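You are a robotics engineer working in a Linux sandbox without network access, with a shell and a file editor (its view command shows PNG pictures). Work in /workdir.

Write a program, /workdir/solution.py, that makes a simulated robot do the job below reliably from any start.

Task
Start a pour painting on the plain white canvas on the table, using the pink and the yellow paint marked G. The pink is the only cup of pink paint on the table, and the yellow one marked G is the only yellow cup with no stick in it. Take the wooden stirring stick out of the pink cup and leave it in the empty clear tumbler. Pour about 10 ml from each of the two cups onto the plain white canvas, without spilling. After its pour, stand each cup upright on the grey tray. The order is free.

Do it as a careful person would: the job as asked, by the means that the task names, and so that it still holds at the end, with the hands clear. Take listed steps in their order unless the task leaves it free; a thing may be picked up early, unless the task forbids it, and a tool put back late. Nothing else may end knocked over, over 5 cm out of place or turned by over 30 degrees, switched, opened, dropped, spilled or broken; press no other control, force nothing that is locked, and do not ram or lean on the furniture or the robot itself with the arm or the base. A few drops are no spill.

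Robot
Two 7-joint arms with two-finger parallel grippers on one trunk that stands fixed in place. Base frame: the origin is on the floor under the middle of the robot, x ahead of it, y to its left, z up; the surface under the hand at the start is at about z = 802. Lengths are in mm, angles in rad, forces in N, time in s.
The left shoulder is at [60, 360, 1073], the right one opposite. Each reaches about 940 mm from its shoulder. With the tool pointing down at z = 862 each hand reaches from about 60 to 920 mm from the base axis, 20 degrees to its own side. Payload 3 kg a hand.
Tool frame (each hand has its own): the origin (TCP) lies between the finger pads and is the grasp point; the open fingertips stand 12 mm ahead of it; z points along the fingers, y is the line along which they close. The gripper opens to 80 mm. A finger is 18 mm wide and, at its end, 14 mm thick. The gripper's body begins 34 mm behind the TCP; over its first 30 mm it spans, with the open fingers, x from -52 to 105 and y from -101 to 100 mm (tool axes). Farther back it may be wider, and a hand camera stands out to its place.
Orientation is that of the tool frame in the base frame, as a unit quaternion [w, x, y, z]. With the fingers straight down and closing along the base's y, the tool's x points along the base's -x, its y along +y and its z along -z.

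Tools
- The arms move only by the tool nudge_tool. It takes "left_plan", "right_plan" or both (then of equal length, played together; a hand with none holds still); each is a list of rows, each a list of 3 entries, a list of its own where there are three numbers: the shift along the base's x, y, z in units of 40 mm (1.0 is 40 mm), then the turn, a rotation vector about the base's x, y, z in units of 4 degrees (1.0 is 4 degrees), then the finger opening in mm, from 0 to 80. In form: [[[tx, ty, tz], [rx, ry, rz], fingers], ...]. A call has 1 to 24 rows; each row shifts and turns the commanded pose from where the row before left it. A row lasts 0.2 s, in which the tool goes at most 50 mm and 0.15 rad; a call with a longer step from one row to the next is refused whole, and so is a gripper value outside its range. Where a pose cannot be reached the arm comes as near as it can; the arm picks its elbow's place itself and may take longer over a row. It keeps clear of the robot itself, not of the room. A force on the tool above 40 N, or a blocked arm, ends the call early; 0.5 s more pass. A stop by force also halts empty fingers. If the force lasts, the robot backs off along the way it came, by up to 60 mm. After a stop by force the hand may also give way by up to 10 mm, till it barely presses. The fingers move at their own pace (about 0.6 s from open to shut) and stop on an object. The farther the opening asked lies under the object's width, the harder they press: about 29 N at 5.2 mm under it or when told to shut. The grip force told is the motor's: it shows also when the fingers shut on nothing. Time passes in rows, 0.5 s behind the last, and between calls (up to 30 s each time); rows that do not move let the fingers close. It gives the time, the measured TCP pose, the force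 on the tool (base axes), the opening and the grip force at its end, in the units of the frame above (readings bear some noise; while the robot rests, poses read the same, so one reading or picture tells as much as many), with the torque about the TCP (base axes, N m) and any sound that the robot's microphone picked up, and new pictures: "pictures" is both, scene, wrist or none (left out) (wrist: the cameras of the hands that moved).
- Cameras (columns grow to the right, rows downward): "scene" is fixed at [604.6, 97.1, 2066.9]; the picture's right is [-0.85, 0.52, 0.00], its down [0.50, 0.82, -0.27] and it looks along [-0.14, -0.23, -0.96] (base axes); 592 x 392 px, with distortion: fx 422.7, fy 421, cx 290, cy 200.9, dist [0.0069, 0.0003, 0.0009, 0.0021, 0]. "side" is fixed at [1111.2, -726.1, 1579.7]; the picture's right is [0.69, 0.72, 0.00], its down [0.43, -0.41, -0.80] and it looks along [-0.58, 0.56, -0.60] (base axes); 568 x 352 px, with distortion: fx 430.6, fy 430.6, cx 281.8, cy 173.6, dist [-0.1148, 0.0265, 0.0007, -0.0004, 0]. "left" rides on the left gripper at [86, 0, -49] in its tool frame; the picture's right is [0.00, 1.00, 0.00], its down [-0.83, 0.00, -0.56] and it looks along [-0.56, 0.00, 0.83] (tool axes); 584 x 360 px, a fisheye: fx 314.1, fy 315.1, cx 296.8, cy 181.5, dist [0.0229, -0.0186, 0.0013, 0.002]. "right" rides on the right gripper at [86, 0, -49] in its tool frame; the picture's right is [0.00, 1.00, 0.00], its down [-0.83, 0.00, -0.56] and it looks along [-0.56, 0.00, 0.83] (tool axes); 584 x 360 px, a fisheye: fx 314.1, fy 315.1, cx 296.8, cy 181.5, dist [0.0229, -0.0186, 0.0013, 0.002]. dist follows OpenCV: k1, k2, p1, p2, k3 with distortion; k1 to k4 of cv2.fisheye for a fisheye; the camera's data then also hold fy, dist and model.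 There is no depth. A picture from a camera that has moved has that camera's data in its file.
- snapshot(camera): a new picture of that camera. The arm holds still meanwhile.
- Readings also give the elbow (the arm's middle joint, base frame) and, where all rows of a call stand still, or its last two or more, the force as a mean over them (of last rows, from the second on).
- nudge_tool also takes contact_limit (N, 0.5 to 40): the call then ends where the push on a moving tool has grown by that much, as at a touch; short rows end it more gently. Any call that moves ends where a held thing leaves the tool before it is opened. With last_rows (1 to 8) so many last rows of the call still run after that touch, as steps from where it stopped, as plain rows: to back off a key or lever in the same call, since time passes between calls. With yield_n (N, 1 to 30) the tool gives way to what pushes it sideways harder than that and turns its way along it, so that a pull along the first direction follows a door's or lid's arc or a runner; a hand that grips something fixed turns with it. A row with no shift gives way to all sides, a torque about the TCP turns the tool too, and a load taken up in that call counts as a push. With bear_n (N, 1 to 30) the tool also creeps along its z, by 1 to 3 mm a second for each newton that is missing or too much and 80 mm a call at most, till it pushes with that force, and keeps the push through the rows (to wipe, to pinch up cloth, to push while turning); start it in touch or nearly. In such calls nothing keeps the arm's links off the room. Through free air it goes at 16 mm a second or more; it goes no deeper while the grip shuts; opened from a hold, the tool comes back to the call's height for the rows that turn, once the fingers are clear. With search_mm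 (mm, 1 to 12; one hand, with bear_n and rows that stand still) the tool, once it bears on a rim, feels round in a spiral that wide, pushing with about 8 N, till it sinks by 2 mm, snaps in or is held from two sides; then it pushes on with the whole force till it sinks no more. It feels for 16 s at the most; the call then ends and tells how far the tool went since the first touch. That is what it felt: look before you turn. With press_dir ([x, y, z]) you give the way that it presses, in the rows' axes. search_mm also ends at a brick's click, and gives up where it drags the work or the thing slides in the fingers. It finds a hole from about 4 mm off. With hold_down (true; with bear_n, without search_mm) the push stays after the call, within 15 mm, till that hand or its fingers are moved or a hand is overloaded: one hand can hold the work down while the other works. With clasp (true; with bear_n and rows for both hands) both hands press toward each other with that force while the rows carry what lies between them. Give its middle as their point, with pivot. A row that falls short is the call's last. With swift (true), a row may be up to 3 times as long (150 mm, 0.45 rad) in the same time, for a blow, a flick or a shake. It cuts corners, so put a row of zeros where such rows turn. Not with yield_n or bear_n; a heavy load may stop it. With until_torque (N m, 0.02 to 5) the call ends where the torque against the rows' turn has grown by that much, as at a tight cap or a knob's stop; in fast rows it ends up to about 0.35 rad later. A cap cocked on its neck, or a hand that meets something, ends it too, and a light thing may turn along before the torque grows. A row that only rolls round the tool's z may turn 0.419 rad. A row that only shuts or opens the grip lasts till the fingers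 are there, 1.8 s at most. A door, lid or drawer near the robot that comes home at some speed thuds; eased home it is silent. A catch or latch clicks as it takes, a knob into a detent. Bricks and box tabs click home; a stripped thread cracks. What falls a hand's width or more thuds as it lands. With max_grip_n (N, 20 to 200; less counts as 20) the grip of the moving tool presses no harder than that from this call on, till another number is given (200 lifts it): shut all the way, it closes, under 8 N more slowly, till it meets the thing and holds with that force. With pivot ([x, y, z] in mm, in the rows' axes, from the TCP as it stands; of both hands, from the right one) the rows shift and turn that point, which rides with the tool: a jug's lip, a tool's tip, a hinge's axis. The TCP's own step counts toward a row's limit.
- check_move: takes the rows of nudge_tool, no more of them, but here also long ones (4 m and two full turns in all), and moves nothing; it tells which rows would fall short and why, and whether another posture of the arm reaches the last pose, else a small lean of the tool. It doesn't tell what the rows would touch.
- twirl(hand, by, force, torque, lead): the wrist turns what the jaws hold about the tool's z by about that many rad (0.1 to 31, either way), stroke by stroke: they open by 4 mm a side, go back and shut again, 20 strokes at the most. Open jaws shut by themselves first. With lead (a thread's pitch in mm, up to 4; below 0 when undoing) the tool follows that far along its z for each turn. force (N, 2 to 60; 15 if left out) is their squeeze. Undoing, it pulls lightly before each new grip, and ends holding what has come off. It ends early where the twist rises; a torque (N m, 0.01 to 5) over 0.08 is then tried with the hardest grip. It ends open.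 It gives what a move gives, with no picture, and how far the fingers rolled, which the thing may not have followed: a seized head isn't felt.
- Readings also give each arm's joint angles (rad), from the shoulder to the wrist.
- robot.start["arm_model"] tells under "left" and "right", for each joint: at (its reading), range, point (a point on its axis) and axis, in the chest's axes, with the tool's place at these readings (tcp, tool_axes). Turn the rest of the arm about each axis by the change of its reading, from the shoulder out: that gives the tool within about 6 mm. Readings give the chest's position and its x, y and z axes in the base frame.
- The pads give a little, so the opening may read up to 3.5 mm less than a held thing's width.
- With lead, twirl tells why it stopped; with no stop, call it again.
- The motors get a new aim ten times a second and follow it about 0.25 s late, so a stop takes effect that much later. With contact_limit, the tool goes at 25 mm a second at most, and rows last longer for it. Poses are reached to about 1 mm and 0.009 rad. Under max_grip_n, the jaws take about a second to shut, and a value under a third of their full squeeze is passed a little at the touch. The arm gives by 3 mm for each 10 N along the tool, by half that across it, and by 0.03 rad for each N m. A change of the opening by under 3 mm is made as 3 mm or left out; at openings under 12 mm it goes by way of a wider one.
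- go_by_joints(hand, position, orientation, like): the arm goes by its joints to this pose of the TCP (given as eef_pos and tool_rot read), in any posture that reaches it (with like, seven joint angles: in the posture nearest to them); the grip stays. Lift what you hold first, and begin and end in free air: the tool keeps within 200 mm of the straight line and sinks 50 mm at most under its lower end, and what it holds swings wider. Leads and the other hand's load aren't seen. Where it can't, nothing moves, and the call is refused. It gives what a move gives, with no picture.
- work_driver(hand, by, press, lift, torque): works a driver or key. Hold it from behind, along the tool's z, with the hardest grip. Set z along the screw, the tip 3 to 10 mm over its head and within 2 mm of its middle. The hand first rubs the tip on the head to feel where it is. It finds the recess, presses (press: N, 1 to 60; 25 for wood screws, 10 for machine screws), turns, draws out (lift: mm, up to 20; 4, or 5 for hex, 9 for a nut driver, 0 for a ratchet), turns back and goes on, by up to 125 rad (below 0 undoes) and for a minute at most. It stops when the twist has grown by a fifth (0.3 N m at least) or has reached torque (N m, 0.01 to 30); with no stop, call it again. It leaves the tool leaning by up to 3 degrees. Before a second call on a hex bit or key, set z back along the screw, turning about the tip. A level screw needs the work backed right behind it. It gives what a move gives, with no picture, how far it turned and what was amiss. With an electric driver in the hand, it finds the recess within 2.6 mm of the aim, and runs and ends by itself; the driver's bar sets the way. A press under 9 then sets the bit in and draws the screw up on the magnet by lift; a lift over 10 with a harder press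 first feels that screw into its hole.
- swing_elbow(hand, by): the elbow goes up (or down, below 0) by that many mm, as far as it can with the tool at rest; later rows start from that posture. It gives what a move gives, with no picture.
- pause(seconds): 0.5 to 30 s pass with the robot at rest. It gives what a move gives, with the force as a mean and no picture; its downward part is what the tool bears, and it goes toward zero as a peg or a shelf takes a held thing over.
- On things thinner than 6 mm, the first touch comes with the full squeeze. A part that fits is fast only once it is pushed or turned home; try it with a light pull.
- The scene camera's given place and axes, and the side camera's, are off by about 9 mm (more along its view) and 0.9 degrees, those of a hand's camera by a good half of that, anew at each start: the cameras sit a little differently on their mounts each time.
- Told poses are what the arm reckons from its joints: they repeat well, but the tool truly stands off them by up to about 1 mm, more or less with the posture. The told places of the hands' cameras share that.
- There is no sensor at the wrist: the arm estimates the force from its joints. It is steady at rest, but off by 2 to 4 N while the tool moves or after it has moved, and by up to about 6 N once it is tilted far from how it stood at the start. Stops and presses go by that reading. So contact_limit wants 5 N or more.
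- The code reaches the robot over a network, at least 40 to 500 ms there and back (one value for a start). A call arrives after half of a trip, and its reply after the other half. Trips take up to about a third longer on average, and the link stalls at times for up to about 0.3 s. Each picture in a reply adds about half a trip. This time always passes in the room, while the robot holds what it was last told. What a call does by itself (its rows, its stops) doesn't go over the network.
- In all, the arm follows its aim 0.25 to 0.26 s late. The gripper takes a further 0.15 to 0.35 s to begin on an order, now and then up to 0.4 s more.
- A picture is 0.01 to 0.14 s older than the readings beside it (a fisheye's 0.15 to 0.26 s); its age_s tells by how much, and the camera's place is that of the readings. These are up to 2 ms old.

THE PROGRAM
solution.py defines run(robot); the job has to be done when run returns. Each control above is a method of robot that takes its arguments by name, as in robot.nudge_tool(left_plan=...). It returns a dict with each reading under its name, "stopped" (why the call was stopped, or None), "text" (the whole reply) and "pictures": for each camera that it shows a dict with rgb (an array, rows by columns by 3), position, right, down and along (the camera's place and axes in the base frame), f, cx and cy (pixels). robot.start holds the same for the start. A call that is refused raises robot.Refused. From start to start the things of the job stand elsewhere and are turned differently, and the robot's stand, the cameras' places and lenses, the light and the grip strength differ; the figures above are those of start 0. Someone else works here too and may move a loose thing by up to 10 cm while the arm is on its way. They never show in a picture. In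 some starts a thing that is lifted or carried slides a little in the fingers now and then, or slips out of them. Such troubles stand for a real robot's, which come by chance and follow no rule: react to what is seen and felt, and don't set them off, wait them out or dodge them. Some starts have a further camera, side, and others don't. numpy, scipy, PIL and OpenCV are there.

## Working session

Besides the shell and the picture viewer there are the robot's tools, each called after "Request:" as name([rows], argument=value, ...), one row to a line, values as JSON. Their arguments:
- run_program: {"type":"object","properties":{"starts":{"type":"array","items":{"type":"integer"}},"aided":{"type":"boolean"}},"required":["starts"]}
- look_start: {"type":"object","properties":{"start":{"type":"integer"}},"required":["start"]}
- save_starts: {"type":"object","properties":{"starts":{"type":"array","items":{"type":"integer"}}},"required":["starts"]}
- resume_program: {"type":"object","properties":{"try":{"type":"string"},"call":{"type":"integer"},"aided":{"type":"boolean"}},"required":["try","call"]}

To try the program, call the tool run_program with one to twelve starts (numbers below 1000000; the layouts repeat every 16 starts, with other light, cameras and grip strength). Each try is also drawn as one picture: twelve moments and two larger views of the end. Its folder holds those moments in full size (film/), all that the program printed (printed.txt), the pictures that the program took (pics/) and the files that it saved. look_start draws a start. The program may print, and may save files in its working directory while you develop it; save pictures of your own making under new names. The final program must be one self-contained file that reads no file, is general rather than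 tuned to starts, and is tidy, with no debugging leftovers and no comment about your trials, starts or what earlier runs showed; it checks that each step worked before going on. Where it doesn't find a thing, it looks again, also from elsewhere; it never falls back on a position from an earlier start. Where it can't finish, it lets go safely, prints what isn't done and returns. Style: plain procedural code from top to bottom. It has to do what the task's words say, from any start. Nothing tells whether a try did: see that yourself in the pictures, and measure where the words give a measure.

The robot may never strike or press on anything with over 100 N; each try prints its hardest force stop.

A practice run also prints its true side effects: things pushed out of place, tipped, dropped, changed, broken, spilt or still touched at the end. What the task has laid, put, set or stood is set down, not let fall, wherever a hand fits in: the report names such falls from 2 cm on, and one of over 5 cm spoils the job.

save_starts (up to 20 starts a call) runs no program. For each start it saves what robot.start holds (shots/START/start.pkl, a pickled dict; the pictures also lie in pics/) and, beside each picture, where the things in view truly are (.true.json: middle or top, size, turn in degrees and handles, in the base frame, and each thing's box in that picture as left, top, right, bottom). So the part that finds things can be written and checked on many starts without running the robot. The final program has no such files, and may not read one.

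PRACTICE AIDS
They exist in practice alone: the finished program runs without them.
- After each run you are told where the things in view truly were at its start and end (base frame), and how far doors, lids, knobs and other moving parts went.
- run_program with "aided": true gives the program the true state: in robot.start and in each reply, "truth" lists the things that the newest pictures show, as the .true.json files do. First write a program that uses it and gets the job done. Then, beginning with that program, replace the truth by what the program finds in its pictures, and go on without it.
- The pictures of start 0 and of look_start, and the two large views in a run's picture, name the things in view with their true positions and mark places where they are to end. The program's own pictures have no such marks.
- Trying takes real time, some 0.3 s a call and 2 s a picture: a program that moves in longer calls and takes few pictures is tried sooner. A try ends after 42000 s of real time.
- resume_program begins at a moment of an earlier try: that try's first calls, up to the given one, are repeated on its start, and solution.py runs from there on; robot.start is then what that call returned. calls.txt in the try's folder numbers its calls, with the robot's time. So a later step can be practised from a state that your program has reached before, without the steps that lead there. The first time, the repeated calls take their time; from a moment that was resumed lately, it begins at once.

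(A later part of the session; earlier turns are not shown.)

```bash
cd /workdir && cat dev/mk.sh && cat dev/a_head.py
```

```text
#!/bin/sh
cd /workdir; cat dev/a_head.py dev/b_vision.py dev/c_move.py dev/d_task.py "$@" > solution.py; python3 -m py_compile solution.py
"""Start a pour painting: stick into the tumbler, 10 ml of pink and of yellow onto the canvas, cups onto the tray."""
import math

import cv2
import numpy as np
from scipy.ndimage import maximum_filter, uniform_filter1d
from scipy.optimize import least_squares
from scipy.spatial.transform import Rotation

# Sizes of the things (mm). Heights count from the table.
TABLE = 801.0
CUP = {"rim": 31.9, "height": 69.5, "floor": 19.0}
TUMBLER = {"rim": 46.1, "height": 70.0, "floor": 26.0}
CANVAS = {"size": (254.0, 203.0), "height": 74.5, "corner": 4.0}
TRAY = {"size": (380.0, 300.0), "height": 21.0, "corner": 35.0}
TRAY_FLOOR = 4.0
STICK_LENGTH, STICK_WIDTH = 112.0, 9.5

# The robot.
SIDE = {"left": 1.0, "right": -1.0}
CAMERA_IN_TOOL = np.array([86.0, 0.0, -49.0])
VIEW_IN_TOOL = np.array([-0.563, 0.0, 0.827])
FINGERS_DOWN = np.diag([-1.0, 1.0, -1.0])
UP = np.array([0.0, 0.0, 1.0])
WRIST_IN_TOOL = np.array([88.0, 0.0, -207.0])
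WRIST_REACH = 704.0
OPEN, SHUT = 80.0, 0.0
CARRY = TABLE + 200.0

# The pour. Angles are in degrees.
GRASP_HEIGHT = 55.0         # of the fingers on a cup
GRASP_SWING = -30.0         # lets the hand's camera look into the cup and keeps it off the canvas in the pour
PORTION = 10.0              # ml
STICK_TRACE = 0.035         # a cup whose rim shows more has a stick in it


# ---------------------------------------------------------------- geometry

def unit(v):
    v = np.asarray(v, float)
    return v / np.maximum(np.linalg.norm(v, axis=-1, keepdims=True), 1e-9)


def level(angle):
    """Level unit vector(s) at an angle (degrees) from the base's x."""
    a = np.radians(angle)
    return np.stack([np.cos(a), np.sin(a), np.zeros_like(a)], -1)


def angle_of(v):
    return math.degrees(math.atan2(v[1], v[0]))


def apart(a, b):
    return math.hypot(a[0] - b[0], a[1] - b[1])


def turn(degrees):
    return Rotation.from_rotvec(np.asarray(degrees, float), degrees=True).as_matrix()


def turn_of(matrix):
    return Rotation.from_matrix(matrix).as_rotvec(degrees=True)


def tool_axes(heading, swing):
    """The hand faces `heading` with its camera behind; the fingers are swung forward from straight down."""
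    return turn([0, 0, heading]) @ turn([0, -swing, 0]) @ FINGERS_DOWN


def grid(centre, half, z, step):
    """Points of a level patch; rows go along x, columns along y."""
    hx, hy = np.broadcast_to(half, 2)
    xs, ys = np.meshgrid(centre[0] + np.arange(-hx, hx + step / 2, step),
                         centre[1] + np.arange(-hy, hy + step / 2, step), indexing="ij")
    return np.stack([xs, ys, np.full(xs.shape, float(z))], -1)


# ---------------------------------------------------------------- cameras

def make_view(picture, hand, mount, holding=False):
    """A hand camera's picture, with its told place corrected by `mount` (shift and turn in its own axes)."""
    u, _, vt = np.linalg.svd(np.array([picture["right"], picture["down"], picture["along"]], float).T)
    axes = u @ vt
    return {"picture": picture, "hand": hand, "holding": holding, "rgb": np.asarray(picture["rgb"], np.float32),
            "origin": np.asarray(picture["position"], float) + axes @ mount[:3], "axes": axes @ turn(mount[3:])}


def project(view, points):
    """Columns and rows at which base frame points show."""
    picture = view["picture"]
    x, y, z = np.moveaxis((points - view["origin"]) @ view["axes"], -1, 0)
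    k = list(picture.get("dist", [])) + [0.0] * 5
    if picture.get("model") == "fisheye":
        r = np.maximum(np.hypot(x, y), 1e-9)
        t = np.arctan2(r, z)
        q = t * t
        scale = t * (1 + q * (k[0] + q * (k[1] + q * (k[2] + q * k[3])))) / r
        u, v = x * scale, y * scale
    else:
        x, y = x / np.maximum(z, 1e-3), y / np.maximum(z, 1e-3)
        q = np.minimum(x * x + y * y, 2.0)
        scale = 1 + q * (k[0] + q * (k[1] + q * k[4]))
        u = x * scale + 2 * k[2] * x * y + k[3] * (q + 2 * x * x)
        v = y * scale + 2 * k[3] * x * y + k[2] * (q + 2 * y * y)
    return ((picture["cx"] + picture["f"] * u).astype(np.float32),
            (picture["cy"] + picture.get("fy", picture["f"]) * v).astype(np.float32))


def sample(view, points):
    """Colours at a 2-D array of points, and which of them are in the picture and clear of the fingers."""
    u, v = project(view, points)
    picture = view["picture"]
    rows, columns = view["rgb"].shape[:2]
    across, down = np.abs(u - picture["cx"]) / picture["f"], (v - picture["cy"]) / picture["f"]
    fingers = (across < 0.36 + down) & (down > 0.06 if view["holding"] else (down > 0.2) & (across > 0.24))
    seen = (u > 2) & (u < columns - 3) & (v > 2) & (v < rows - 3) & ~fingers
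    colours = cv2.remap(view["rgb"], u, v, cv2.INTER_CUBIC, borderMode=cv2.BORDER_REPLICATE)
    return np.clip(colours, 0, 255), seen


def landmarks(view):
    """Rays (camera axes) and descriptors of the distinct spots on the table."""
    step = 1.25
    patch = grid((640, 0), (440, 680), TABLE + 20, step)
    colours, seen = sample(view, patch)
    grey = (0.4 * colours[..., 0] + 0.6 * colours[..., 2]).astype(np.uint8)
    sift = cv2.SIFT_create(1200, contrastThreshold=0.02, enable_precise_upscale=True)
    spots = sift.detect(grey, cv2.erode(seen.astype(np.uint8), np.ones((13, 13), np.uint8)))
    spots = list({spot.pt: spot for spot in spots if spot.size < 14}.values())
    if not spots:
        return np.zeros((0, 3)), None
    for spot in spots:
        spot.angle = 0
    spots, descriptors = sift.compute(grey, spots)
    places = patch[0, 0] + step * np.array([[spot.pt[1], spot.pt[0], 0] for spot in spots])
    return unit(places - view["origin"]) @ view["axes"], descriptors


def crossing(origin_a, ray_a, origin_b, ray_b):
    """For pairs of rays: the height at which they meet, the gap between them, the sine of their angle."""
    normal = np.cross(ray_a, ray_b)
    sine = np.maximum(np.linalg.norm(normal, axis=-1), 1e-6)
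    normal = normal / sine[:, None]
    base = origin_b - origin_a
    distance = np.sum(np.cross(base, ray_b) * normal, -1) / sine
    return origin_a[..., 2] + ray_a[:, 2] * distance, np.sum(base * normal, -1), sine


def calibrate(views):
    """How each hand camera sits on its mount, from spots seen in several views; None if they are too few."""
    marks = [landmarks(view) for view in views]
    origins = np.array([view["origin"] for view in views])
    axes = np.array([view["axes"] for view in views])
    owner = np.array([list(SIDE).index(view["hand"]) for view in views])
    matcher = cv2.BFMatcher(cv2.NORM_L2, crossCheck=True)
    pairs = [(a, b, *marks[a][0][m.queryIdx], *marks[b][0][m.trainIdx])
             for a in range(len(views)) for b in range(a) if len(marks[a][0]) and len(marks[b][0])
             for m in matcher.match(marks[a][1], marks[b][1]) if m.distance < 200]
    pairs = np.array(pairs).reshape(-1, 8)

    def meet(x):
        own = x[:12].reshape(2, 6)[owner] + x[12:].reshape(-1, 6)
        at = origins + np.einsum("nij,nj->ni", axes, own[:, :3])
        frame = axes @ turn(own[:, 3:])
        a, b = pairs[:, 0].astype(int), pairs[:, 1].astype(int)
        return crossing(at[a], np.einsum("nij,nj->ni", frame[a], pairs[:, 2:5]),
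                        at[b], np.einsum("nij,nj->ni", frame[b], pairs[:, 5:8]))

    def misfit(x, scale, on_table):
        height, gap, sine = meet(x)
        errors = np.r_[gap, 0.5 * ((height - TABLE - 0.6) * sine)[on_table]] / scale
        return np.r_[np.sign(errors) * np.sqrt(np.log1p(errors ** 2)), x / spread]

    # Unknowns: the two mounts, then the small error of the arm's pose in each view.
    spread = np.array([4, 4, 5, 0.5, 0.5, 0.5] * 2 + [0.3, 0.3, 0.3, 0.03, 0.03, 0.03] * len(views))
    x = np.zeros(len(spread))
    height, gap, sine = meet(x)
    pairs = pairs[(np.abs(gap) < 35) & (np.abs(height - TABLE - 30) * sine < 55)]
    on_table = np.zeros(len(pairs), bool)
    for scale in (6.0, 2.0, 0.7):
        x = least_squares(misfit, x, x_scale=spread, args=(scale, on_table), max_nfev=25).x
        height, gap, sine = meet(x)
        on_table = (np.abs(height - TABLE) < 7) & (np.abs(gap) < 2)
    if np.sum(np.abs(gap) < 1.0) < 100:
        return None
    return dict(zip(SIDE, x[:12].reshape(2, 6)))
```

```bash
cd /workdir && cat dev/b_vision.py
```

```text
# ---------------------------------------------------------------- finding things

def paint_mask(colours, colour, least=0.5):
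    hue, saturation, value = cv2.split(cv2.cvtColor(colours / np.float32(255), cv2.COLOR_RGB2HSV))
    low, high = {"pink": (305, 358), "yellow": (49, 95), "any": (-1, 361)}[colour]
    return (hue > low) & (hue < high) & (saturation > least) & (value > 0.2)


def warmth(colours):
    """High for wood and yellow paint, low for the cups, the dark table and pink paint."""
    return (colours[..., 1] - colours[..., 2]) / (colours.sum(-1) + 30)


def edge_field(views, patch, channel):
    """Over a level patch: the direction in which it gets brighter, averaged over the views, and where it is seen."""
    total, count = np.zeros(patch.shape[:2] + (2,), np.float32), np.zeros(patch.shape[:2], np.float32)
    for view in views:
        colours, seen = sample(view, patch)
        seen = cv2.erode(seen.astype(np.uint8), np.ones((5, 5), np.uint8))
        light = cv2.GaussianBlur(np.log(colours[..., channel] + 40), (0, 0), 0.7)
        slope = np.stack(np.gradient(light), -1)
        total += slope / (np.linalg.norm(slope, axis=-1, keepdims=True) + 0.012) * seen[..., None]
        count += seen
    return total / np.maximum(count, 1)[..., None], count > 0


def outline_score(field, outline, brighter):
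    """How well an outline (in cells, with the direction in which it gets brighter) fits at each cell."""
    half = int(np.abs(outline).max()) + 2
    kernel = np.zeros((2 * half + 1, 2 * half + 1, field.shape[2]), np.float32)
    cell = np.floor(outline).astype(int)
    for corner in ((0, 0), (0, 1), (1, 0), (1, 1)):
        share = np.prod(1 - np.abs(outline - cell - corner), axis=1, keepdims=True)
        np.add.at(kernel, tuple((cell + corner + half).T), share * brighter / len(outline))
    return sum(cv2.filter2D(field[..., i], -1, kernel[..., i], borderType=cv2.BORDER_CONSTANT)
               for i in range(field.shape[2]))


def find_rims(views, vessel, centre, half, step):
    """Bright rims of upright vessels of one size, best first, as (score, middle of the rim)."""
    patch = grid(centre, half, TABLE + vessel["height"], step)
    field, _ = edge_field(views, patch, 2)
    out = level(np.arange(0, 360, 1.5))[:, :2]
    width = 0.7 + 0.8 * step
    score = outline_score(field, np.r_[out * (vessel["rim"] - width), out * (vessel["rim"] + width)] / step,
                          np.r_[out, -out])
    peaks = np.argwhere((score == maximum_filter(score, int(60 / step))) & (score > 0.22))
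    return sorted(((float(score[i, j]), patch[i, j]) for i, j in peaks), key=lambda rim: -rim[0])


def views_of(views, rim):
    """The views that show all of a rim, the steepest first."""
    ring = (rim + 35 * level(np.arange(0, 360, 30.0)))[None]
    whole = [view for view in views if sample(view, ring)[1].all()]
    return sorted(whole, key=lambda view: apart(view["origin"], rim) / (view["origin"][2] - rim[2]))


def paint_share(views, rim, colour):
    """How much of a vessel's floor is covered with paint of a colour."""
    floor = grid(rim, 12, TABLE + 15, 2)
    shares = [paint_mask(sample(view, floor)[0], colour, 0.3).mean() for view in views_of(views, rim)[:3]]
    return max(shares, default=0.0)


def stick_trace(views, rim):
    """How plainly a stick crosses a cup's rim, judged where no paint lies behind the rim."""
    ring = rim + CUP["rim"] * level(np.arange(0, 360, 3.0))
    total, count = np.zeros(len(ring)), np.zeros(len(ring))
    for view in views_of(views, rim)[:3]:
        ray = (ring - view["origin"]) / (view["origin"][2] - rim[2])
        clear = np.all([np.linalg.norm((ring + depth * ray - rim)[:, :2], axis=1) > CUP["rim"] - 0.08 * depth
                        for depth in (15, 30, 45, 60)], axis=0)
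        if clear.any():
            trace = warmth(sample(view, ring[None])[0][0])
            total += (trace - np.median(trace[clear])) * clear
            count += clear
    return float(uniform_filter1d(total / np.maximum(count, 1), 4, mode="wrap").max())


def find_cups(views, colour, centre, half, step):
    """Rims of the cups with paint of a colour; first the plainest, and of yellow ones those that show no stick."""
    cups = [(score, rim) for score, rim in find_rims(views, CUP, centre, half, step)
            if paint_share(views, rim, colour) > 0.3]
    if colour == "yellow":
        cups.sort(key=lambda cup: stick_trace(views, cup[1]) - 0.02 * cup[0])
    return [rim for _, rim in cups]


def find_tumblers(views, centre, half, step):
    """Rims of the tumblers through whose floor the table shows, the plainest first."""
    tumblers = []
    for _, rim in find_rims(views, TUMBLER, centre, half, step):
        above = views_of(views, rim)[:2]
        if above:
            ring = (rim + 56 * level(np.arange(0, 360, 10.0)))[None]
            around = np.concatenate([sample(view, ring)[0][0] for view in above])
            inside = np.concatenate([sample(view, grid(rim, 16, TABLE, 4))[0].reshape(-1, 3) for view in above])
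            unlike = np.abs(np.log((inside[:, None] + 20) / (around + 20))).max(-1).min(-1)
            if np.percentile(unlike, 35) < 0.15:
                tumblers.append(rim)
    return tumblers


def find_slab(views, slab, centre, half, headings, plain=True):
    """The best fitting light rectangle of a given size with an even inside, as (score, middle, heading)."""
    step = 2.5
    length, width = slab["size"]
    patch = grid(centre, np.add(half, 0.5 * math.hypot(length, width)), TABLE + slab["height"], step)
    field, seen = edge_field(views, patch, 0)
    busy = np.clip(np.linalg.norm(field, axis=-1) - 0.3, 0, None)
    if plain:
        looks = [sample(view, patch) for view in views]
        painted = sum(paint_mask(colours, "any") & ok for colours, ok in looks)
        busy += painted / np.maximum(sum(ok for _, ok in looks), 1)
    allowed = np.all(np.abs(patch[..., :2] - np.asarray(centre)[:2]) <= half, axis=-1)
    outline, inward = [], []
    for axis, (across, along) in enumerate(((length, width), (width, length))):
        for sign in (-1, 1):
            for s in np.arange(slab["corner"] - along / 2, along / 2 - slab["corner"], step):
                outline.append(np.roll([sign * across / 2, s], axis))
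                inward.append(np.roll([-sign, 0.0], axis))
    inner = grid((0, 0), (length / 2 - slab["corner"] - 8, width / 2 - slab["corner"] - 8), 0, 5).reshape(-1, 3)
    best = (-1.0, None, 0.0)
    for heading in headings:
        spin = turn([0, 0, heading])[:2, :2].T
        cells = np.array(outline) @ spin / step
        shown = outline_score(seen[..., None].astype(np.float32), cells, 1.0)
        score = outline_score(field, cells, np.array(inward) @ spin) / np.maximum(shown, 0.6)
        score -= 1.5 * outline_score(busy[..., None], inner[:, :2] @ spin / step, 1.0)
        score[~allowed] = -1.0
        at = np.unravel_index(np.argmax(score), score.shape)
        if score[at] > best[0]:
            best = (float(score[at]), patch[at], float(heading))
    return best


def stick_score(view, tips, downs, blur):
    """How well sticks, given by their bare ends and the directions away from those, fit the view."""
    sides = unit(np.cross(downs, UP))
    along = np.r_[np.tile(np.arange(6.0, 66.0, 5.0), 2), np.zeros(3)]
    across = np.r_[np.repeat([-STICK_WIDTH / 2, STICK_WIDTH / 2], 12), -1.5, 0.0, 1.5]
    weight = np.r_[np.full(24, 0.75 / 24), np.full(3, 0.25 / 3)]
    edge = tips[:, None] + along[:, None] * downs[:, None] + across[:, None] * sides[:, None]
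    inward = np.where(along[:, None] > 0, -np.sign(across)[:, None] * sides[:, None], downs[:, None])
    inside, seen = sample(view, edge + blur * inward)
    outside, _ = sample(view, edge - blur * inward)
    contrast = np.clip(warmth(inside), -0.02, None) - np.clip(warmth(outside), -0.06, None)
    return (np.tanh(contrast / 0.08) * seen * (warmth(inside) > -0.02)) @ weight


def find_leaning_stick(view, rim, vessel):
    """The stick that stands on a vessel's floor and leans on its rim, as (score, bare end, direction to its foot)."""
    def sticks(guesses):
        rest = rim + (vessel["rim"] - 5.0) * level(guesses[:, 0])
        foot = np.c_[rim[:2] + guesses[:, 1:], np.full(len(guesses), TABLE + 5.0)]
        down = unit(foot - rest)
        return foot - STICK_LENGTH * down, down

    best = np.zeros(3)
    for spin, count, spread, blur in ((180, 121, vessel["floor"], 2.5), (4, 9, 7.0, 1.8), (1, 9, 2.0, 1.5)):
        shifts = np.linspace(-spread, spread, 9)
        guesses = best + np.stack(np.meshgrid(np.linspace(-spin, spin, count), shifts, shifts), -1).reshape(-1, 3)
        guesses = guesses[np.hypot(guesses[:, 1], guesses[:, 2]) < vessel["floor"] + 3]
        scores = stick_score(view, *sticks(guesses), blur)
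        best = guesses[np.argmax(scores)]
    tips, downs = sticks(best[None])
    return float(scores.max()), tips[0], downs[0]


def puddle_area(view, spot, colour):
    """The area (mm2) of the round puddle at a spot. Its near edge may be out of view, its far one behind the stream."""
    step = 0.5
    plan = grid((0, 0), 70, 0, step)
    colours, seen = sample(view, spot + plan @ turn([0, 0, angle_of(spot - view["origin"])]).T)
    paint = cv2.morphologyEx((paint_mask(colours, colour, 0.4) & seen).astype(np.uint8), cv2.MORPH_OPEN, np.ones((5, 5)))
    outlines = [o[:, 0] for o in cv2.findContours(paint, cv2.RETR_EXTERNAL, cv2.CHAIN_APPROX_NONE)[0]
                if cv2.pointPolygonTest(o, (70 / step, 70 / step), True) > -20 / step]
    if not outlines:
        return 0.0
    columns, rows = max(outlines, key=cv2.contourArea).T
    edge = plan[rows, columns, :2]
    near = edge[np.abs(edge[:, 0]) < 25]
    if not len(near):
        return 0.0
    one, other = near[np.argmin(near[:, 1])], near[np.argmax(near[:, 1])]
    circle = np.r_[(one + other) / 2, (other[1] - one[1]) / 2]
    edge = edge[cv2.erode(seen.astype(np.uint8), np.ones((9, 9)))[rows, columns] > 0]
    if circle[2] > 15 and len(edge) > 40:
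        for scale in (3.0, 0.7):
            circle = least_squares(lambda c: np.linalg.norm(edge - c[:2], axis=1) - c[2], circle,
                                   loss="cauchy", f_scale=scale).x
    return math.pi * circle[2] ** 2
```

```bash
cd /workdir && cat dev/c_move.py dev/d_task.py dev/z_log.py
```

```text
# ---------------------------------------------------------------- moving

def shoulder(hand):
    return np.array([60.0, 360.0 * SIDE[hand], 1073.0])


def bearing(hand, point):
    return angle_of(point - shoulder(hand))


def pose_of(job, hand):
    w, x, y, z = job["reading"][hand + "_tool_rot"]
    return np.array(job["reading"][hand + "_eef_pos"], float), Rotation.from_quat([x, y, z, w]).as_matrix()


def pose_numbers(hand, pose):
    """Place, tilt (two numbers) and heading of a pose; the heading counts the way round that the wrist can turn."""
    place, axes = pose
    _, _, z, w = Rotation.from_matrix(axes @ FINGERS_DOWN).as_quat()
    least = bearing(hand, place) - 135
    heading = (math.degrees(2 * math.atan2(z, w)) - least) % 360 + least
    return np.r_[place, turn_of(turn([0, 0, -heading]) @ axes @ FINGERS_DOWN)[:2], heading]


def leg(hand, start, goal, step, spin, ramp=3):
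    """Poses, one a row, from start to goal at no more than step mm and spin degrees a row, eased at both ends."""
    a, b = pose_numbers(hand, start), pose_numbers(hand, goal)
    count = math.ceil(max(np.linalg.norm(b[:3] - a[:3]) / step, np.linalg.norm(b[3:] - a[3:]) / spin, 0.5)) + ramp - 1
    pace = np.minimum(ramp, np.minimum(np.arange(count) + 1, count - np.arange(count)))
    between = a + np.outer(np.cumsum(pace) / pace.sum(), b - a)
    return [(n[:3], turn([0, 0, n[5]]) @ turn([n[3], n[4], 0]) @ FINGERS_DOWN) for n in between]


def rows_to(job, hand, goals, step=45.0, spin=8.0, ramp=3):
    poses = [pose_of(job, hand)]
    for goal in goals:
        poses += leg(hand, poses[-1], goal, step, spin, ramp)
    return [[((b[0] - a[0]) / 40).tolist(), (turn_of(b[1] @ a[1].T) / 4).tolist(), job["grip"][hand]]
            for a, b in zip(poses, poses[1:])]


def still(job, hand, count):
    return [[[0.0, 0.0, 0.0], [0.0, 0.0, 0.0], job["grip"][hand]]] * count


def play(job, plans, **options):
    """Runs rows for one hand or both; tells whether they ran to their end."""
    count = max(len(rows) for rows in plans.values())
    plans = {hand + "_plan": rows + still(job, hand, count - len(rows)) for hand, rows in plans.items()}
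    size = math.ceil(count / math.ceil(count / 24))
    for first in range(0, count, size):
        part = {name: rows[first:first + size] for name, rows in plans.items()}
        job["reading"] = job["robot"].nudge_tool(**part, **options)
        if job["reading"]["stopped"]:
            return False
    return True


def move(job, hand, goals, step=45.0, spin=8.0, **options):
    """Takes a hand through poses; tells whether it arrived."""
    for goal in goals:
        if not play(job, {hand: rows_to(job, hand, [goal], step, spin)}, **options):
            return False
    place, axes = pose_of(job, hand)
    return np.linalg.norm(place - goals[-1][0]) < 5 and np.linalg.norm(turn_of(axes @ goals[-1][1].T)) < 3


def over(pose, z):
    return np.array([pose[0][0], pose[0][1], z]), pose[1]


def rise(job, hand, z=CARRY):
    here = pose_of(job, hand)
    return here[0][2] > z - 5 or move(job, hand, [over(here, z)], step=30)


def can_reach(job, hand, goals):
    rows = rows_to(job, hand, goals, step=150, spin=25, ramp=1)
    return "would fall short" not in job["robot"].check_move(**{hand + "_plan": rows[:24]})["text"]


def set_grip(job, hand, opening):
    """Opens the fingers, or shuts them gently; gives their opening."""
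    job["grip"][hand] = opening
    play(job, {hand: still(job, hand, 3)}, max_grip_n=20)
    return job["reading"][hand + "_grip_width"]


def holds(job, hand, least):
    return job["grip"][hand] == SHUT and job["reading"][hand + "_grip_width"] > least


def take_view(job, hand):
    play(job, {hand: still(job, hand, 1)})
    picture = job["robot"].snapshot(camera=hand)["pictures"][hand]
    return make_view(picture, hand, job["mounts"][hand], holds(job, hand, 30))


def looking_down(hand, point, height):
    """The pose in which the hand's camera looks straight down at a point from a height over the table."""
    axes = tool_axes(np.clip(bearing(hand, point), -60, 60), -34)
    return np.array([point[0], point[1], TABLE + height]) - axes @ CAMERA_IN_TOOL, axes


def clearance(job, pose, but):
    """The gap between the open hand at a pose and the vessels on the table, other than the one named."""
    body = [(x, y, z) for x in (-52, -25, 0, 35) for y in range(-100, 101, 20) for z in (-34, -65, -100, -135)]
    camera = [(105, y, z) for y in (-25, 0, 25) for z in (-34, -70)]
    fingers = [(x, side * y, z) for x in (-9, 9) for side in (-1, 1) for y, z in ((54, 12), (60, -12), (78, -30))]
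    points = pose[0] + np.array(body + camera + fingers, float) @ pose[1].T
    things = job["clutter"] + [(rim, 52 if name == "tumbler" else 34, 85 if name == "tumbler" else 76)
                               for name, rim in job["rims"].items() if name != but]
    gaps = [np.maximum(np.linalg.norm((points - rim)[:, :2], axis=1) - radius, points[:, 2] - TABLE - height).min()
            for rim, radius, height in things]
    return min(gaps, default=100.0)


def choose(job, hand, poses, but):
    """Of several poses, one that the hand can come down to: as clear of other things as need be, with little turning."""
    here = pose_numbers(hand, pose_of(job, hand))

    def cost(pose):
        return np.linalg.norm((pose_numbers(hand, pose) - here)[3:]) / 30 - min(clearance(job, pose, but), 30)

    for pose in sorted(poses, key=cost):
        if can_reach(job, hand, [over(pose, CARRY), over(pose, pose[0][2] - 12)]):
            return pose
    return None


# ---------------------------------------------------------------- looking round

SURVEY = [((700, 200, 1160), -30, -8), ((640, 330, 1100), -85, -15), ((600, 330, 1120), 50, -30), ((470, 340, 1160), 0, -34)]
SECOND_SURVEY = [((640, 420, 1170), 25, -15), ((620, 170, 1180), 0, -20), ((420, 520, 1150), 30, -34), ((430, 220, 1150), -20, -40)]
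WHOLE_TABLE = ((520, 0), (380, 720))


def side_pose(hand, place, heading, swing):
    """A pose given for the left hand, mirrored for the right."""
    return np.array(place, float) * [1, SIDE[hand], 1], tool_axes(heading * SIDE[hand], swing)


def survey(job, stations):
    """Views of the table from the hands that are free."""
    hands = [hand for hand in SIDE if job["grip"][hand] != SHUT]
    views = []
    for hand in hands:
        rise(job, hand)
    for station in stations if hands else []:
        play(job, {hand: rows_to(job, hand, [side_pose(hand, *station)]) + still(job, hand, 3) for hand in hands})
        views += [make_view(job["robot"].snapshot(camera=hand)["pictures"][hand], hand, job["mounts"][hand])
                  for hand in hands]
    return views


def park(job, hand):
    rise(job, hand)
    move(job, hand, [side_pose(hand, *SURVEY[-1])])


def find_vessels(views, name, centre, half, step):
    if name == "tumbler":
        return find_tumblers(views, centre, half, step)
    return find_cups(views, name, centre, half, step)


def look_round(job):
    """Calibrates the hand cameras and finds the things of the job; gives the names of those it missed."""
    pictures = job["robot"].start["pictures"]
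    views = [make_view(pictures[hand], hand, np.zeros(6)) for hand in SIDE if hand in pictures]
    for stations in (SURVEY, SECOND_SURVEY + SURVEY[-1:]):
        views += survey(job, stations)
        mounts = calibrate([make_view(view["picture"], view["hand"], np.zeros(6)) for view in views])
        job["mounts"] = mounts or job["mounts"]
        views = [make_view(view["picture"], view["hand"], job["mounts"][view["hand"]]) for view in views]
        for name in ("pink", "yellow", "tumbler"):
            rims = find_vessels(views, name, *WHOLE_TABLE, 1.5)
            if rims:
                job["rims"][name] = rims[0]
        for name, slab, centre in (("canvas", CANVAS, (750, 0)), ("tray", TRAY, (450, 0))):
            score, middle, heading = find_slab(views, slab, centre, (270, 480), range(0, 180, 3), name == "canvas")
            if score > 0.35:
                job[name] = find_slab(views, slab, middle, 10, heading + np.arange(-2, 3), name == "canvas")[1:]
        missed = [name for name in ("pink", "yellow", "tumbler", "canvas", "tray")
                  if name not in job["rims"] and name not in job]
        if mounts and not missed:
            break
    for vessel, shapes in ((CUP, ((36, 74), (46, 104))), (TUMBLER, ((52, 78),))):
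        for _, rim in find_rims(views, vessel, *WHOLE_TABLE, 1.5):
            if all(apart(rim, known) > 50 for known in job["rims"].values()):
                job["clutter"] += [(rim, radius, height) for radius, height in shapes]
    return missed


def spot_vessel(job, view, name):
    """Notes where a vessel stands, from a close view of where it stood; tells whether the view shows it."""
    rims = find_vessels([view], name, job["rims"][name], 180, 0.75)
    if name == "yellow":
        rims = [rim for rim in rims if stick_trace([view], rim) < STICK_TRACE]
    if rims:
        job["rims"][name] = rims[0]
    return bool(rims)


def look_at(job, hand, name):
    """A view of a vessel from straight above it, wherever it stands by now; None if it can't be found."""
    def from_above():
        for height in (280, 430, 280, 280, 280):
            aim = job["rims"][name]
            move(job, hand, [looking_down(hand, aim, height)])
            view = take_view(job, hand)
            found = spot_vessel(job, view, name)
            if found and height == 280 and apart(aim, job["rims"][name]) < 25:
                return view
            if not found and height > 280:
                return None
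        return None

    rise(job, hand, CARRY - 20)
    view = from_above()
    if view is None:
        for rim in find_vessels(survey(job, SECOND_SURVEY + SURVEY[-1:]), name, *WHOLE_TABLE, 1.5)[:3]:
            job["rims"][name] = rim
            view = from_above()
            if view is not None:
                break
    return view


def check_slab(job, hand, name, slab):
    """Looks whether the canvas or the tray still lies where it lay, and notes its new place if not."""
    middle, heading = job[name]
    views = [take_view(job, hand)]
    if find_slab(views, slab, middle, 6, [heading], False)[0] > 0.3:
        return True
    other = "left" if hand == "right" else "right"
    station = side_pose(other, (560, 340, 1160), -25, 5) if name == "canvas" else side_pose(other, (470, 340, 1160), -70, -5)
    move(job, other, [station])
    views.append(take_view(job, other))
    park(job, other)
    score, middle, heading = find_slab(views, slab, middle, 130, heading + np.arange(-44, 45, 2), False)
    if score > 0.3:
        job[name] = middle, heading
    return score > 0.3


# ---------------------------------------------------------------- the stick

STICK_HOLD = 7.0


def take_stick(job, hand):
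    """Takes the stick out of the pink cup; gives the direction to its foot in tool axes, or None."""
    view = look_at(job, hand, "pink")
    if view is None:
        return None
    score, tip, down = find_leaning_stick(view, job["rims"]["pink"], CUP)
    if score < 0.3:
        return None
    grasp = choose(job, hand, [(tip + STICK_HOLD * down, tool_axes(angle_of(-down), 0))], "pink")
    if grasp is None:
        return None
    if not move(job, hand, [over(grasp, CARRY), over(grasp, tip[2] + 45)]):
        return None
    view = take_view(job, hand)
    if not spot_vessel(job, view, "pink"):
        return None
    score, near_tip, down = find_leaning_stick(view, job["rims"]["pink"], CUP)
    if score < 0.3 or apart(tip, near_tip) > 12:
        return None
    grasp = near_tip + STICK_HOLD * down, tool_axes(angle_of(-down), 0)
    job["grip"][hand] = 36.0
    if not (move(job, hand, [over(grasp, near_tip[2] + 25)]) and move(job, hand, [grasp], step=5, contact_limit=8)):
        return None
    set_grip(job, hand, SHUT)
    rise(job, hand, CARRY + 40)
    return grasp[1].T @ down if holds(job, hand, 1.0) else None


def leave_stick(job, hand, down):
    """Stands the held stick in the tumbler, leaning toward the rim, and lets go."""
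    rim = job["rims"]["tumbler"]
    slant = math.degrees(math.atan2(down[0], down[2]))

    def standing(heading, lean):
        axes = tool_axes(heading, slant - lean)
        foot = job["rims"]["tumbler"] * [1, 1, 0] + (TABLE + 5) * UP - np.sign(lean) * 17 * level(heading)
        return foot - axes @ down * (STICK_LENGTH - STICK_HOLD), axes

    options = [(bearing(hand, rim) + h, lean) for h in range(-90, 200, 30) for lean in (26, -22)]
    poses = [standing(*option) for option in options]
    goal = choose(job, hand, poses, "tumbler")
    if goal is None:
        return False
    option = options[[pose is goal for pose in poses].index(True)]
    move(job, hand, [over(goal, CARRY + 40)], step=30)
    view = take_view(job, hand)
    print("tumbler seen", spot_vessel(job, view, "tumbler"), option, rim, job["rims"]["tumbler"])
    goal = standing(*option)
    move(job, hand, [over(goal, CARRY), over(goal, goal[0][2] + 20)], step=20)
    move(job, hand, [goal], step=3, contact_limit=6)
    take_view(job, hand)
    set_grip(job, hand, 30.0)
    rise(job, hand)
    job["grip"][hand] = OPEN
    return True


# ---------------------------------------------------------------- the cups

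def upright_poses(hand, foot):
    """The ways to hold a cup that stands on a point."""
    return [(foot + GRASP_HEIGHT * UP, tool_axes(bearing(hand, foot) + heading, GRASP_SWING))
            for heading in range(-105, 196, 15)]


def take_cup(job, hand, colour):
    """One try at picking a cup up."""
    job["grip"][hand] = OPEN
    if look_at(job, hand, colour) is None:
        return False
    rim = job["rims"][colour]
    grasp = choose(job, hand, upright_poses(hand, rim - CUP["height"] * UP), colour)
    if grasp is None or not move(job, hand, [over(grasp, CARRY - 20), over(grasp, rim[2] + 55)]):
        return False
    if not spot_vessel(job, take_view(job, hand), colour) or apart(rim, job["rims"][colour]) > 10:
        return False
    grasp = job["rims"][colour] + (GRASP_HEIGHT - CUP["height"]) * UP, grasp[1]
    if not (move(job, hand, [over(grasp, rim[2] + 22)]) and move(job, hand, [grasp], step=5, contact_limit=8)):
        return False
    take_view(job, hand)
    if not 42 < set_grip(job, hand, SHUT) < 66:
        set_grip(job, hand, OPEN)
        return False
    take_view(job, hand)
    move(job, hand, [over(grasp, CARRY)], step=20)
    return holds(job, hand, 30)


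def pouring_pose(hand, spot, tilt, height=80.0):
    """The pose that holds the cup's lip over a spot, or as near to it as the arm reaches at that tilt."""
    heading = bearing(hand, spot)
    axes = tool_axes(heading, GRASP_SWING + tilt)
    lip = axes @ tool_axes(0, GRASP_SWING).T @ [-CUP["rim"], 0, CUP["height"] - GRASP_HEIGHT - 5]
    place = spot - lip * [1, 1, 0] + height * UP
    wrist = place + axes @ WRIST_IN_TOOL - shoulder(hand)
    too_far = math.hypot(wrist[0], wrist[1]) - math.sqrt(WRIST_REACH ** 2 - wrist[2] ** 2)
    return place - max(too_far, 0.0) * level(heading), axes


def pouring_spot(job, hand):
    """Each hand pours on its own side of the canvas; the one with the longer way, nearer to the robot."""
    middle, heading = job["canvas"]
    along = level(heading) * (1 if level(heading)[0] > 0 else -1)
    across = np.cross(UP, along)
    farther = max(SIDE, key=lambda side: apart(middle, shoulder(side)))
    return middle + along * (-66 if hand == farther else -15) + across * SIDE[hand] * 43


def pour(job, hand, colour):
    spot = pouring_spot(job, hand)
    high = CARRY - spot[2] + 15
    move(job, hand, [pouring_pose(hand, spot - 220 * level(bearing(hand, spot)), 0, high)], step=30, spin=6)
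    move(job, hand, [pouring_pose(hand, spot, 35, high)], step=22, spin=4)
    print("canvas", check_slab(job, hand, "canvas", CANVAS), spot)
    move(job, hand, [pouring_pose(hand, spot, 52, high - 20), pouring_pose(hand, spot, 62)], step=15, spin=3)
    take_view(job, hand)
    tilt, log = 62.0, []
    while tilt < 86 and len(log) < 60:
        play(job, {hand: rows_to(job, hand, [pouring_pose(hand, spot, tilt)], ramp=1) if not log or log[-1][2] != tilt else still(job, hand, 1)}, pictures="wrist")
        picture = job["reading"]["pictures"][hand]
        area = puddle_area(make_view(picture, hand, job["mounts"][hand], True), spot, colour)
        log.append((job["reading"]["clock"] - picture["age_s"], area, tilt))
        if area < 20:
            tilt += 2 if tilt < 68 else 1
            continue
        rate = (area - log[-2][1]) / (log[-1][0] - log[-2][0])
        if area + 2.0 * rate > 5200:
            break
        if rate < 150 and log[-3][1] > 20:
            tilt += 1
    play(job, {hand: rows_to(job, hand, [pouring_pose(hand, spot, 58)], ramp=1)})
    for wait in (1, 6):
        job["reading"] = job["robot"].pause(seconds=wait)
        log.append((job["reading"]["clock"], puddle_area(take_view(job, hand), spot, colour), 58))
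    print("POUR", colour, [(round(t, 1), round(a), th) for t, a, th in log[[a > 0 for _, a, _ in log].index(True) - 1:]])
    move(job, hand, [pouring_pose(hand, spot, 35, high)], step=15, spin=3)
    move(job, hand, [pouring_pose(hand, spot - 220 * level(bearing(hand, spot)), 0, high)], step=22, spin=4)


def stand_cup(job, hand, colour):
    middle, heading = job["tray"]
    foot = middle * [1, 1, 0] + [30, 80 * SIDE[hand], TABLE + TRAY_FLOOR]
    move(job, hand, [(foot + [60, 0, 280], tool_axes(bearing(hand, foot) / 2, GRASP_SWING))], step=30, spin=6)
    print("tray", check_slab(job, hand, "tray", TRAY))
    goal = choose(job, hand, upright_poses(hand, foot), colour)
    move(job, hand, [over(goal, CARRY), over(goal, goal[0][2] + 15)], step=25, spin=6)
    move(job, hand, [over(goal, goal[0][2] - 8)], step=1.5, contact_limit=6)
    print("down at", pose_of(job, hand)[0] - goal[0])
    take_view(job, hand)
    set_grip(job, hand, OPEN)
    rise(job, hand)
    job["rims"][colour] = foot + CUP["height"] * UP
    print("stands", spot_vessel(job, take_view(job, hand), colour), job["rims"][colour] - foot)


def run(robot):
    job = {"robot": robot, "reading": robot.start, "grip": dict.fromkeys(SIDE, OPEN),
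           "mounts": dict.fromkeys(SIDE, np.zeros(6)), "rims": {}, "clutter": []}
    print(look_round(job), job["rims"], job["canvas"], job["tray"])
    look_at(job, "right", "tumbler")
    for _ in range(3):
        down = take_stick(job, "right")
        if down is not None:
            leave_stick(job, "right", down)
            break
        set_grip(job, "right", OPEN)
    look_at(job, "right", "tumbler")
    for hand, colour in (("right", "pink"), ("left", "yellow")):
        if any(take_cup(job, hand, colour) for _ in range(3)):
            pour(job, hand, colour)
            stand_cup(job, hand, colour)
        park(job, hand)


# ---- development wrapper
import pickle, sys, types
_run = run
def run(robot):
    np.set_printoptions(precision=1, suppress=True, linewidth=200)
    LOG = [dict(call='start', where='', args={}, r=robot.start)]
    JOB = {}
    def wrap(name):
        def f(**kw):
            fr, names = sys._getframe(1), []
            while fr and len(names) < 12:
                if 'job' in fr.f_locals: JOB['job'] = fr.f_locals['job']
                names.append(fr.f_code.co_name)
                if fr.f_code.co_name == 'run': break
                fr = fr.f_back
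            where = '<'.join(n for n in names if n not in ('play', 'run') and n[0] != '<')
            r = getattr(robot, name)(**kw)
            LOG.append(dict(call=name, where=where, args=kw, r=r, mounts=JOB.get('job', {}).get('mounts'), rims=dict(JOB.get('job', {}).get('rims', {}))))
            return r
        return f
    proxy = types.SimpleNamespace(start=robot.start, Refused=robot.Refused, **{n: wrap(n) for n in ('nudge_tool', 'snapshot', 'check_move', 'pause', 'go_by_joints', 'swing_elbow')})
    import io, contextlib
    buf = io.StringIO()
    try:
        with contextlib.redirect_stdout(buf):
            _run(proxy)
            if 'epilogue' in globals(): epilogue(JOB['job'])
    finally:
        open('out.txt', 'w').write(buf.getvalue())
        LOG[0]['job'] = {k: v for k, v in JOB.get('job', {}).items() if k not in ('robot', 'reading')}
        pickle.dump(LOG, open('log.pkl', 'wb'))
```

```bash
cd /workdir && ls runs runs/009_start0; cat runs/009_start0/out.txt | cut -c1-1500; echo; cat runs/009_start3/out.txt | cut -c1-2500
```

```text
runs:
002_start0
003_start0
004_start0
004_start10
004_start13
004_start2
005_start0
006_start0
007_start0
008_start0
009_start0
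009_start3

runs/009_start0:
calls.txt
film
film.png
log.pkl
out.txt
pics
printed.txt
solution.py
[] {'pink': array([ 458. , -270. ,  870.5]), 'yellow': array([345.5, 342. , 870.5]), 'tumbler': array([ 338., -426.,  871.])} (array([842.3,  -5.2, 875.5]), -1.0) (array([325.9,  -6.6, 822. ]), 93.0)
tumbler seen False (166.79107490688827, 26) [ 338.  -425.2  871. ] [ 338.  -425.2  871. ]
canvas True [777.1  39.  875.5]
POUR yellow [(128.0, 0, 71.0), (128.8, 201, 72.0), (129.6, 415, 72.0), (130.4, 594, 72.0), (131.2, 823, 72.0), (132.0, 998, 72.0), (132.8, 1195, 72.0), (133.7, 1363, 72.0), (134.5, 1499, 72.0), (135.3, 1633, 72.0), (136.1, 1690, 72.0), (136.9, 1758, 73.0), (137.7, 1708, 74.0), (138.6, 1854, 75.0), (139.4, 1770, 75.0), (140.2, 1714, 76.0), (141.0, 1784, 77.0), (141.8, 1807, 78.0), (142.6, 2077, 79.0), (143.5, 2821, 79.0), (144.3, 3487, 79.0), (147.3, 4605, 58), (154.7, 4951, 58)]
tray True
down at [-0.2  0.1 -0.1]
stands True [ 0.8 -0.8 65.5]

[] {'pink': array([ 507.5, -319.5,  870.5]), 'yellow': array([308. , 205.5, 870.5]), 'tumbler': array([ 404., -405.,  871.])} (array([892.3, -55.2, 875.5]), -1.0) (array([390.9, -59.1, 822. ]), 90.0)
tumbler seen False (172.79300083527158, 26) [ 404.  -403.5  871. ] [ 404.  -403.5  871. ]
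canvas True [876.6 -97.9 875.5]
POUR pink [(98.4, 0, 68.0), (99.2, 363, 69.0), (100.0, 573, 69.0), (100.9, 866, 69.0), (101.7, 1155, 69.0), (102.6, 1416, 69.0), (103.4, 1639, 69.0), (104.2, 1820, 69.0), (105.0, 2023, 69.0), (105.9, 2155, 69.0), (106.7, 2319, 70.0), (107.6, 2463, 70.0), (108.4, 2607, 70.0), (109.2, 2777, 70.0), (110.1, 2978, 70.0), (110.9, 3095, 70.0), (111.8, 3296, 71.0), (112.8, 3458, 71.0), (113.6, 3551, 71.0), (114.4, 3822, 72.0), (115.3, 3874, 72.0), (116.2, 4203, 73.0), (117.0, 4204, 73.0), (117.9, 4368, 74.0), (118.7, 4551, 74.0), (119.6, 4749, 74.0), (120.4, 4918, 74.0), (123.2, 5378, 58), (130.7, 5581, 58)]
tray True
down at [0.1 0.3 0.6]
stands True [ 3.   0.  65.5]
canvas True [827.1 -11.  875.5]
POUR yellow [(190.9, 0, 71.0), (191.7, 314, 72.0), (192.6, 511, 72.0), (193.4, 707, 72.0), (194.2, 837, 72.0), (195.1, 882, 72.0), (196.0, 926, 73.0), (196.8, 928, 74.0), (197.6, 919, 75.0), (198.5, 940, 76.0), (199.3, 943, 77.0), (200.1, 938, 78.0), (201.0, 1889, 79.0), (201.8, 2896, 79.0), (204.9, 4404, 58), (212.4, 4713, 58)]
tray True
down at [ 0.3 -0.3  0. ]
stands True [-0.8  0.  65.5]
```

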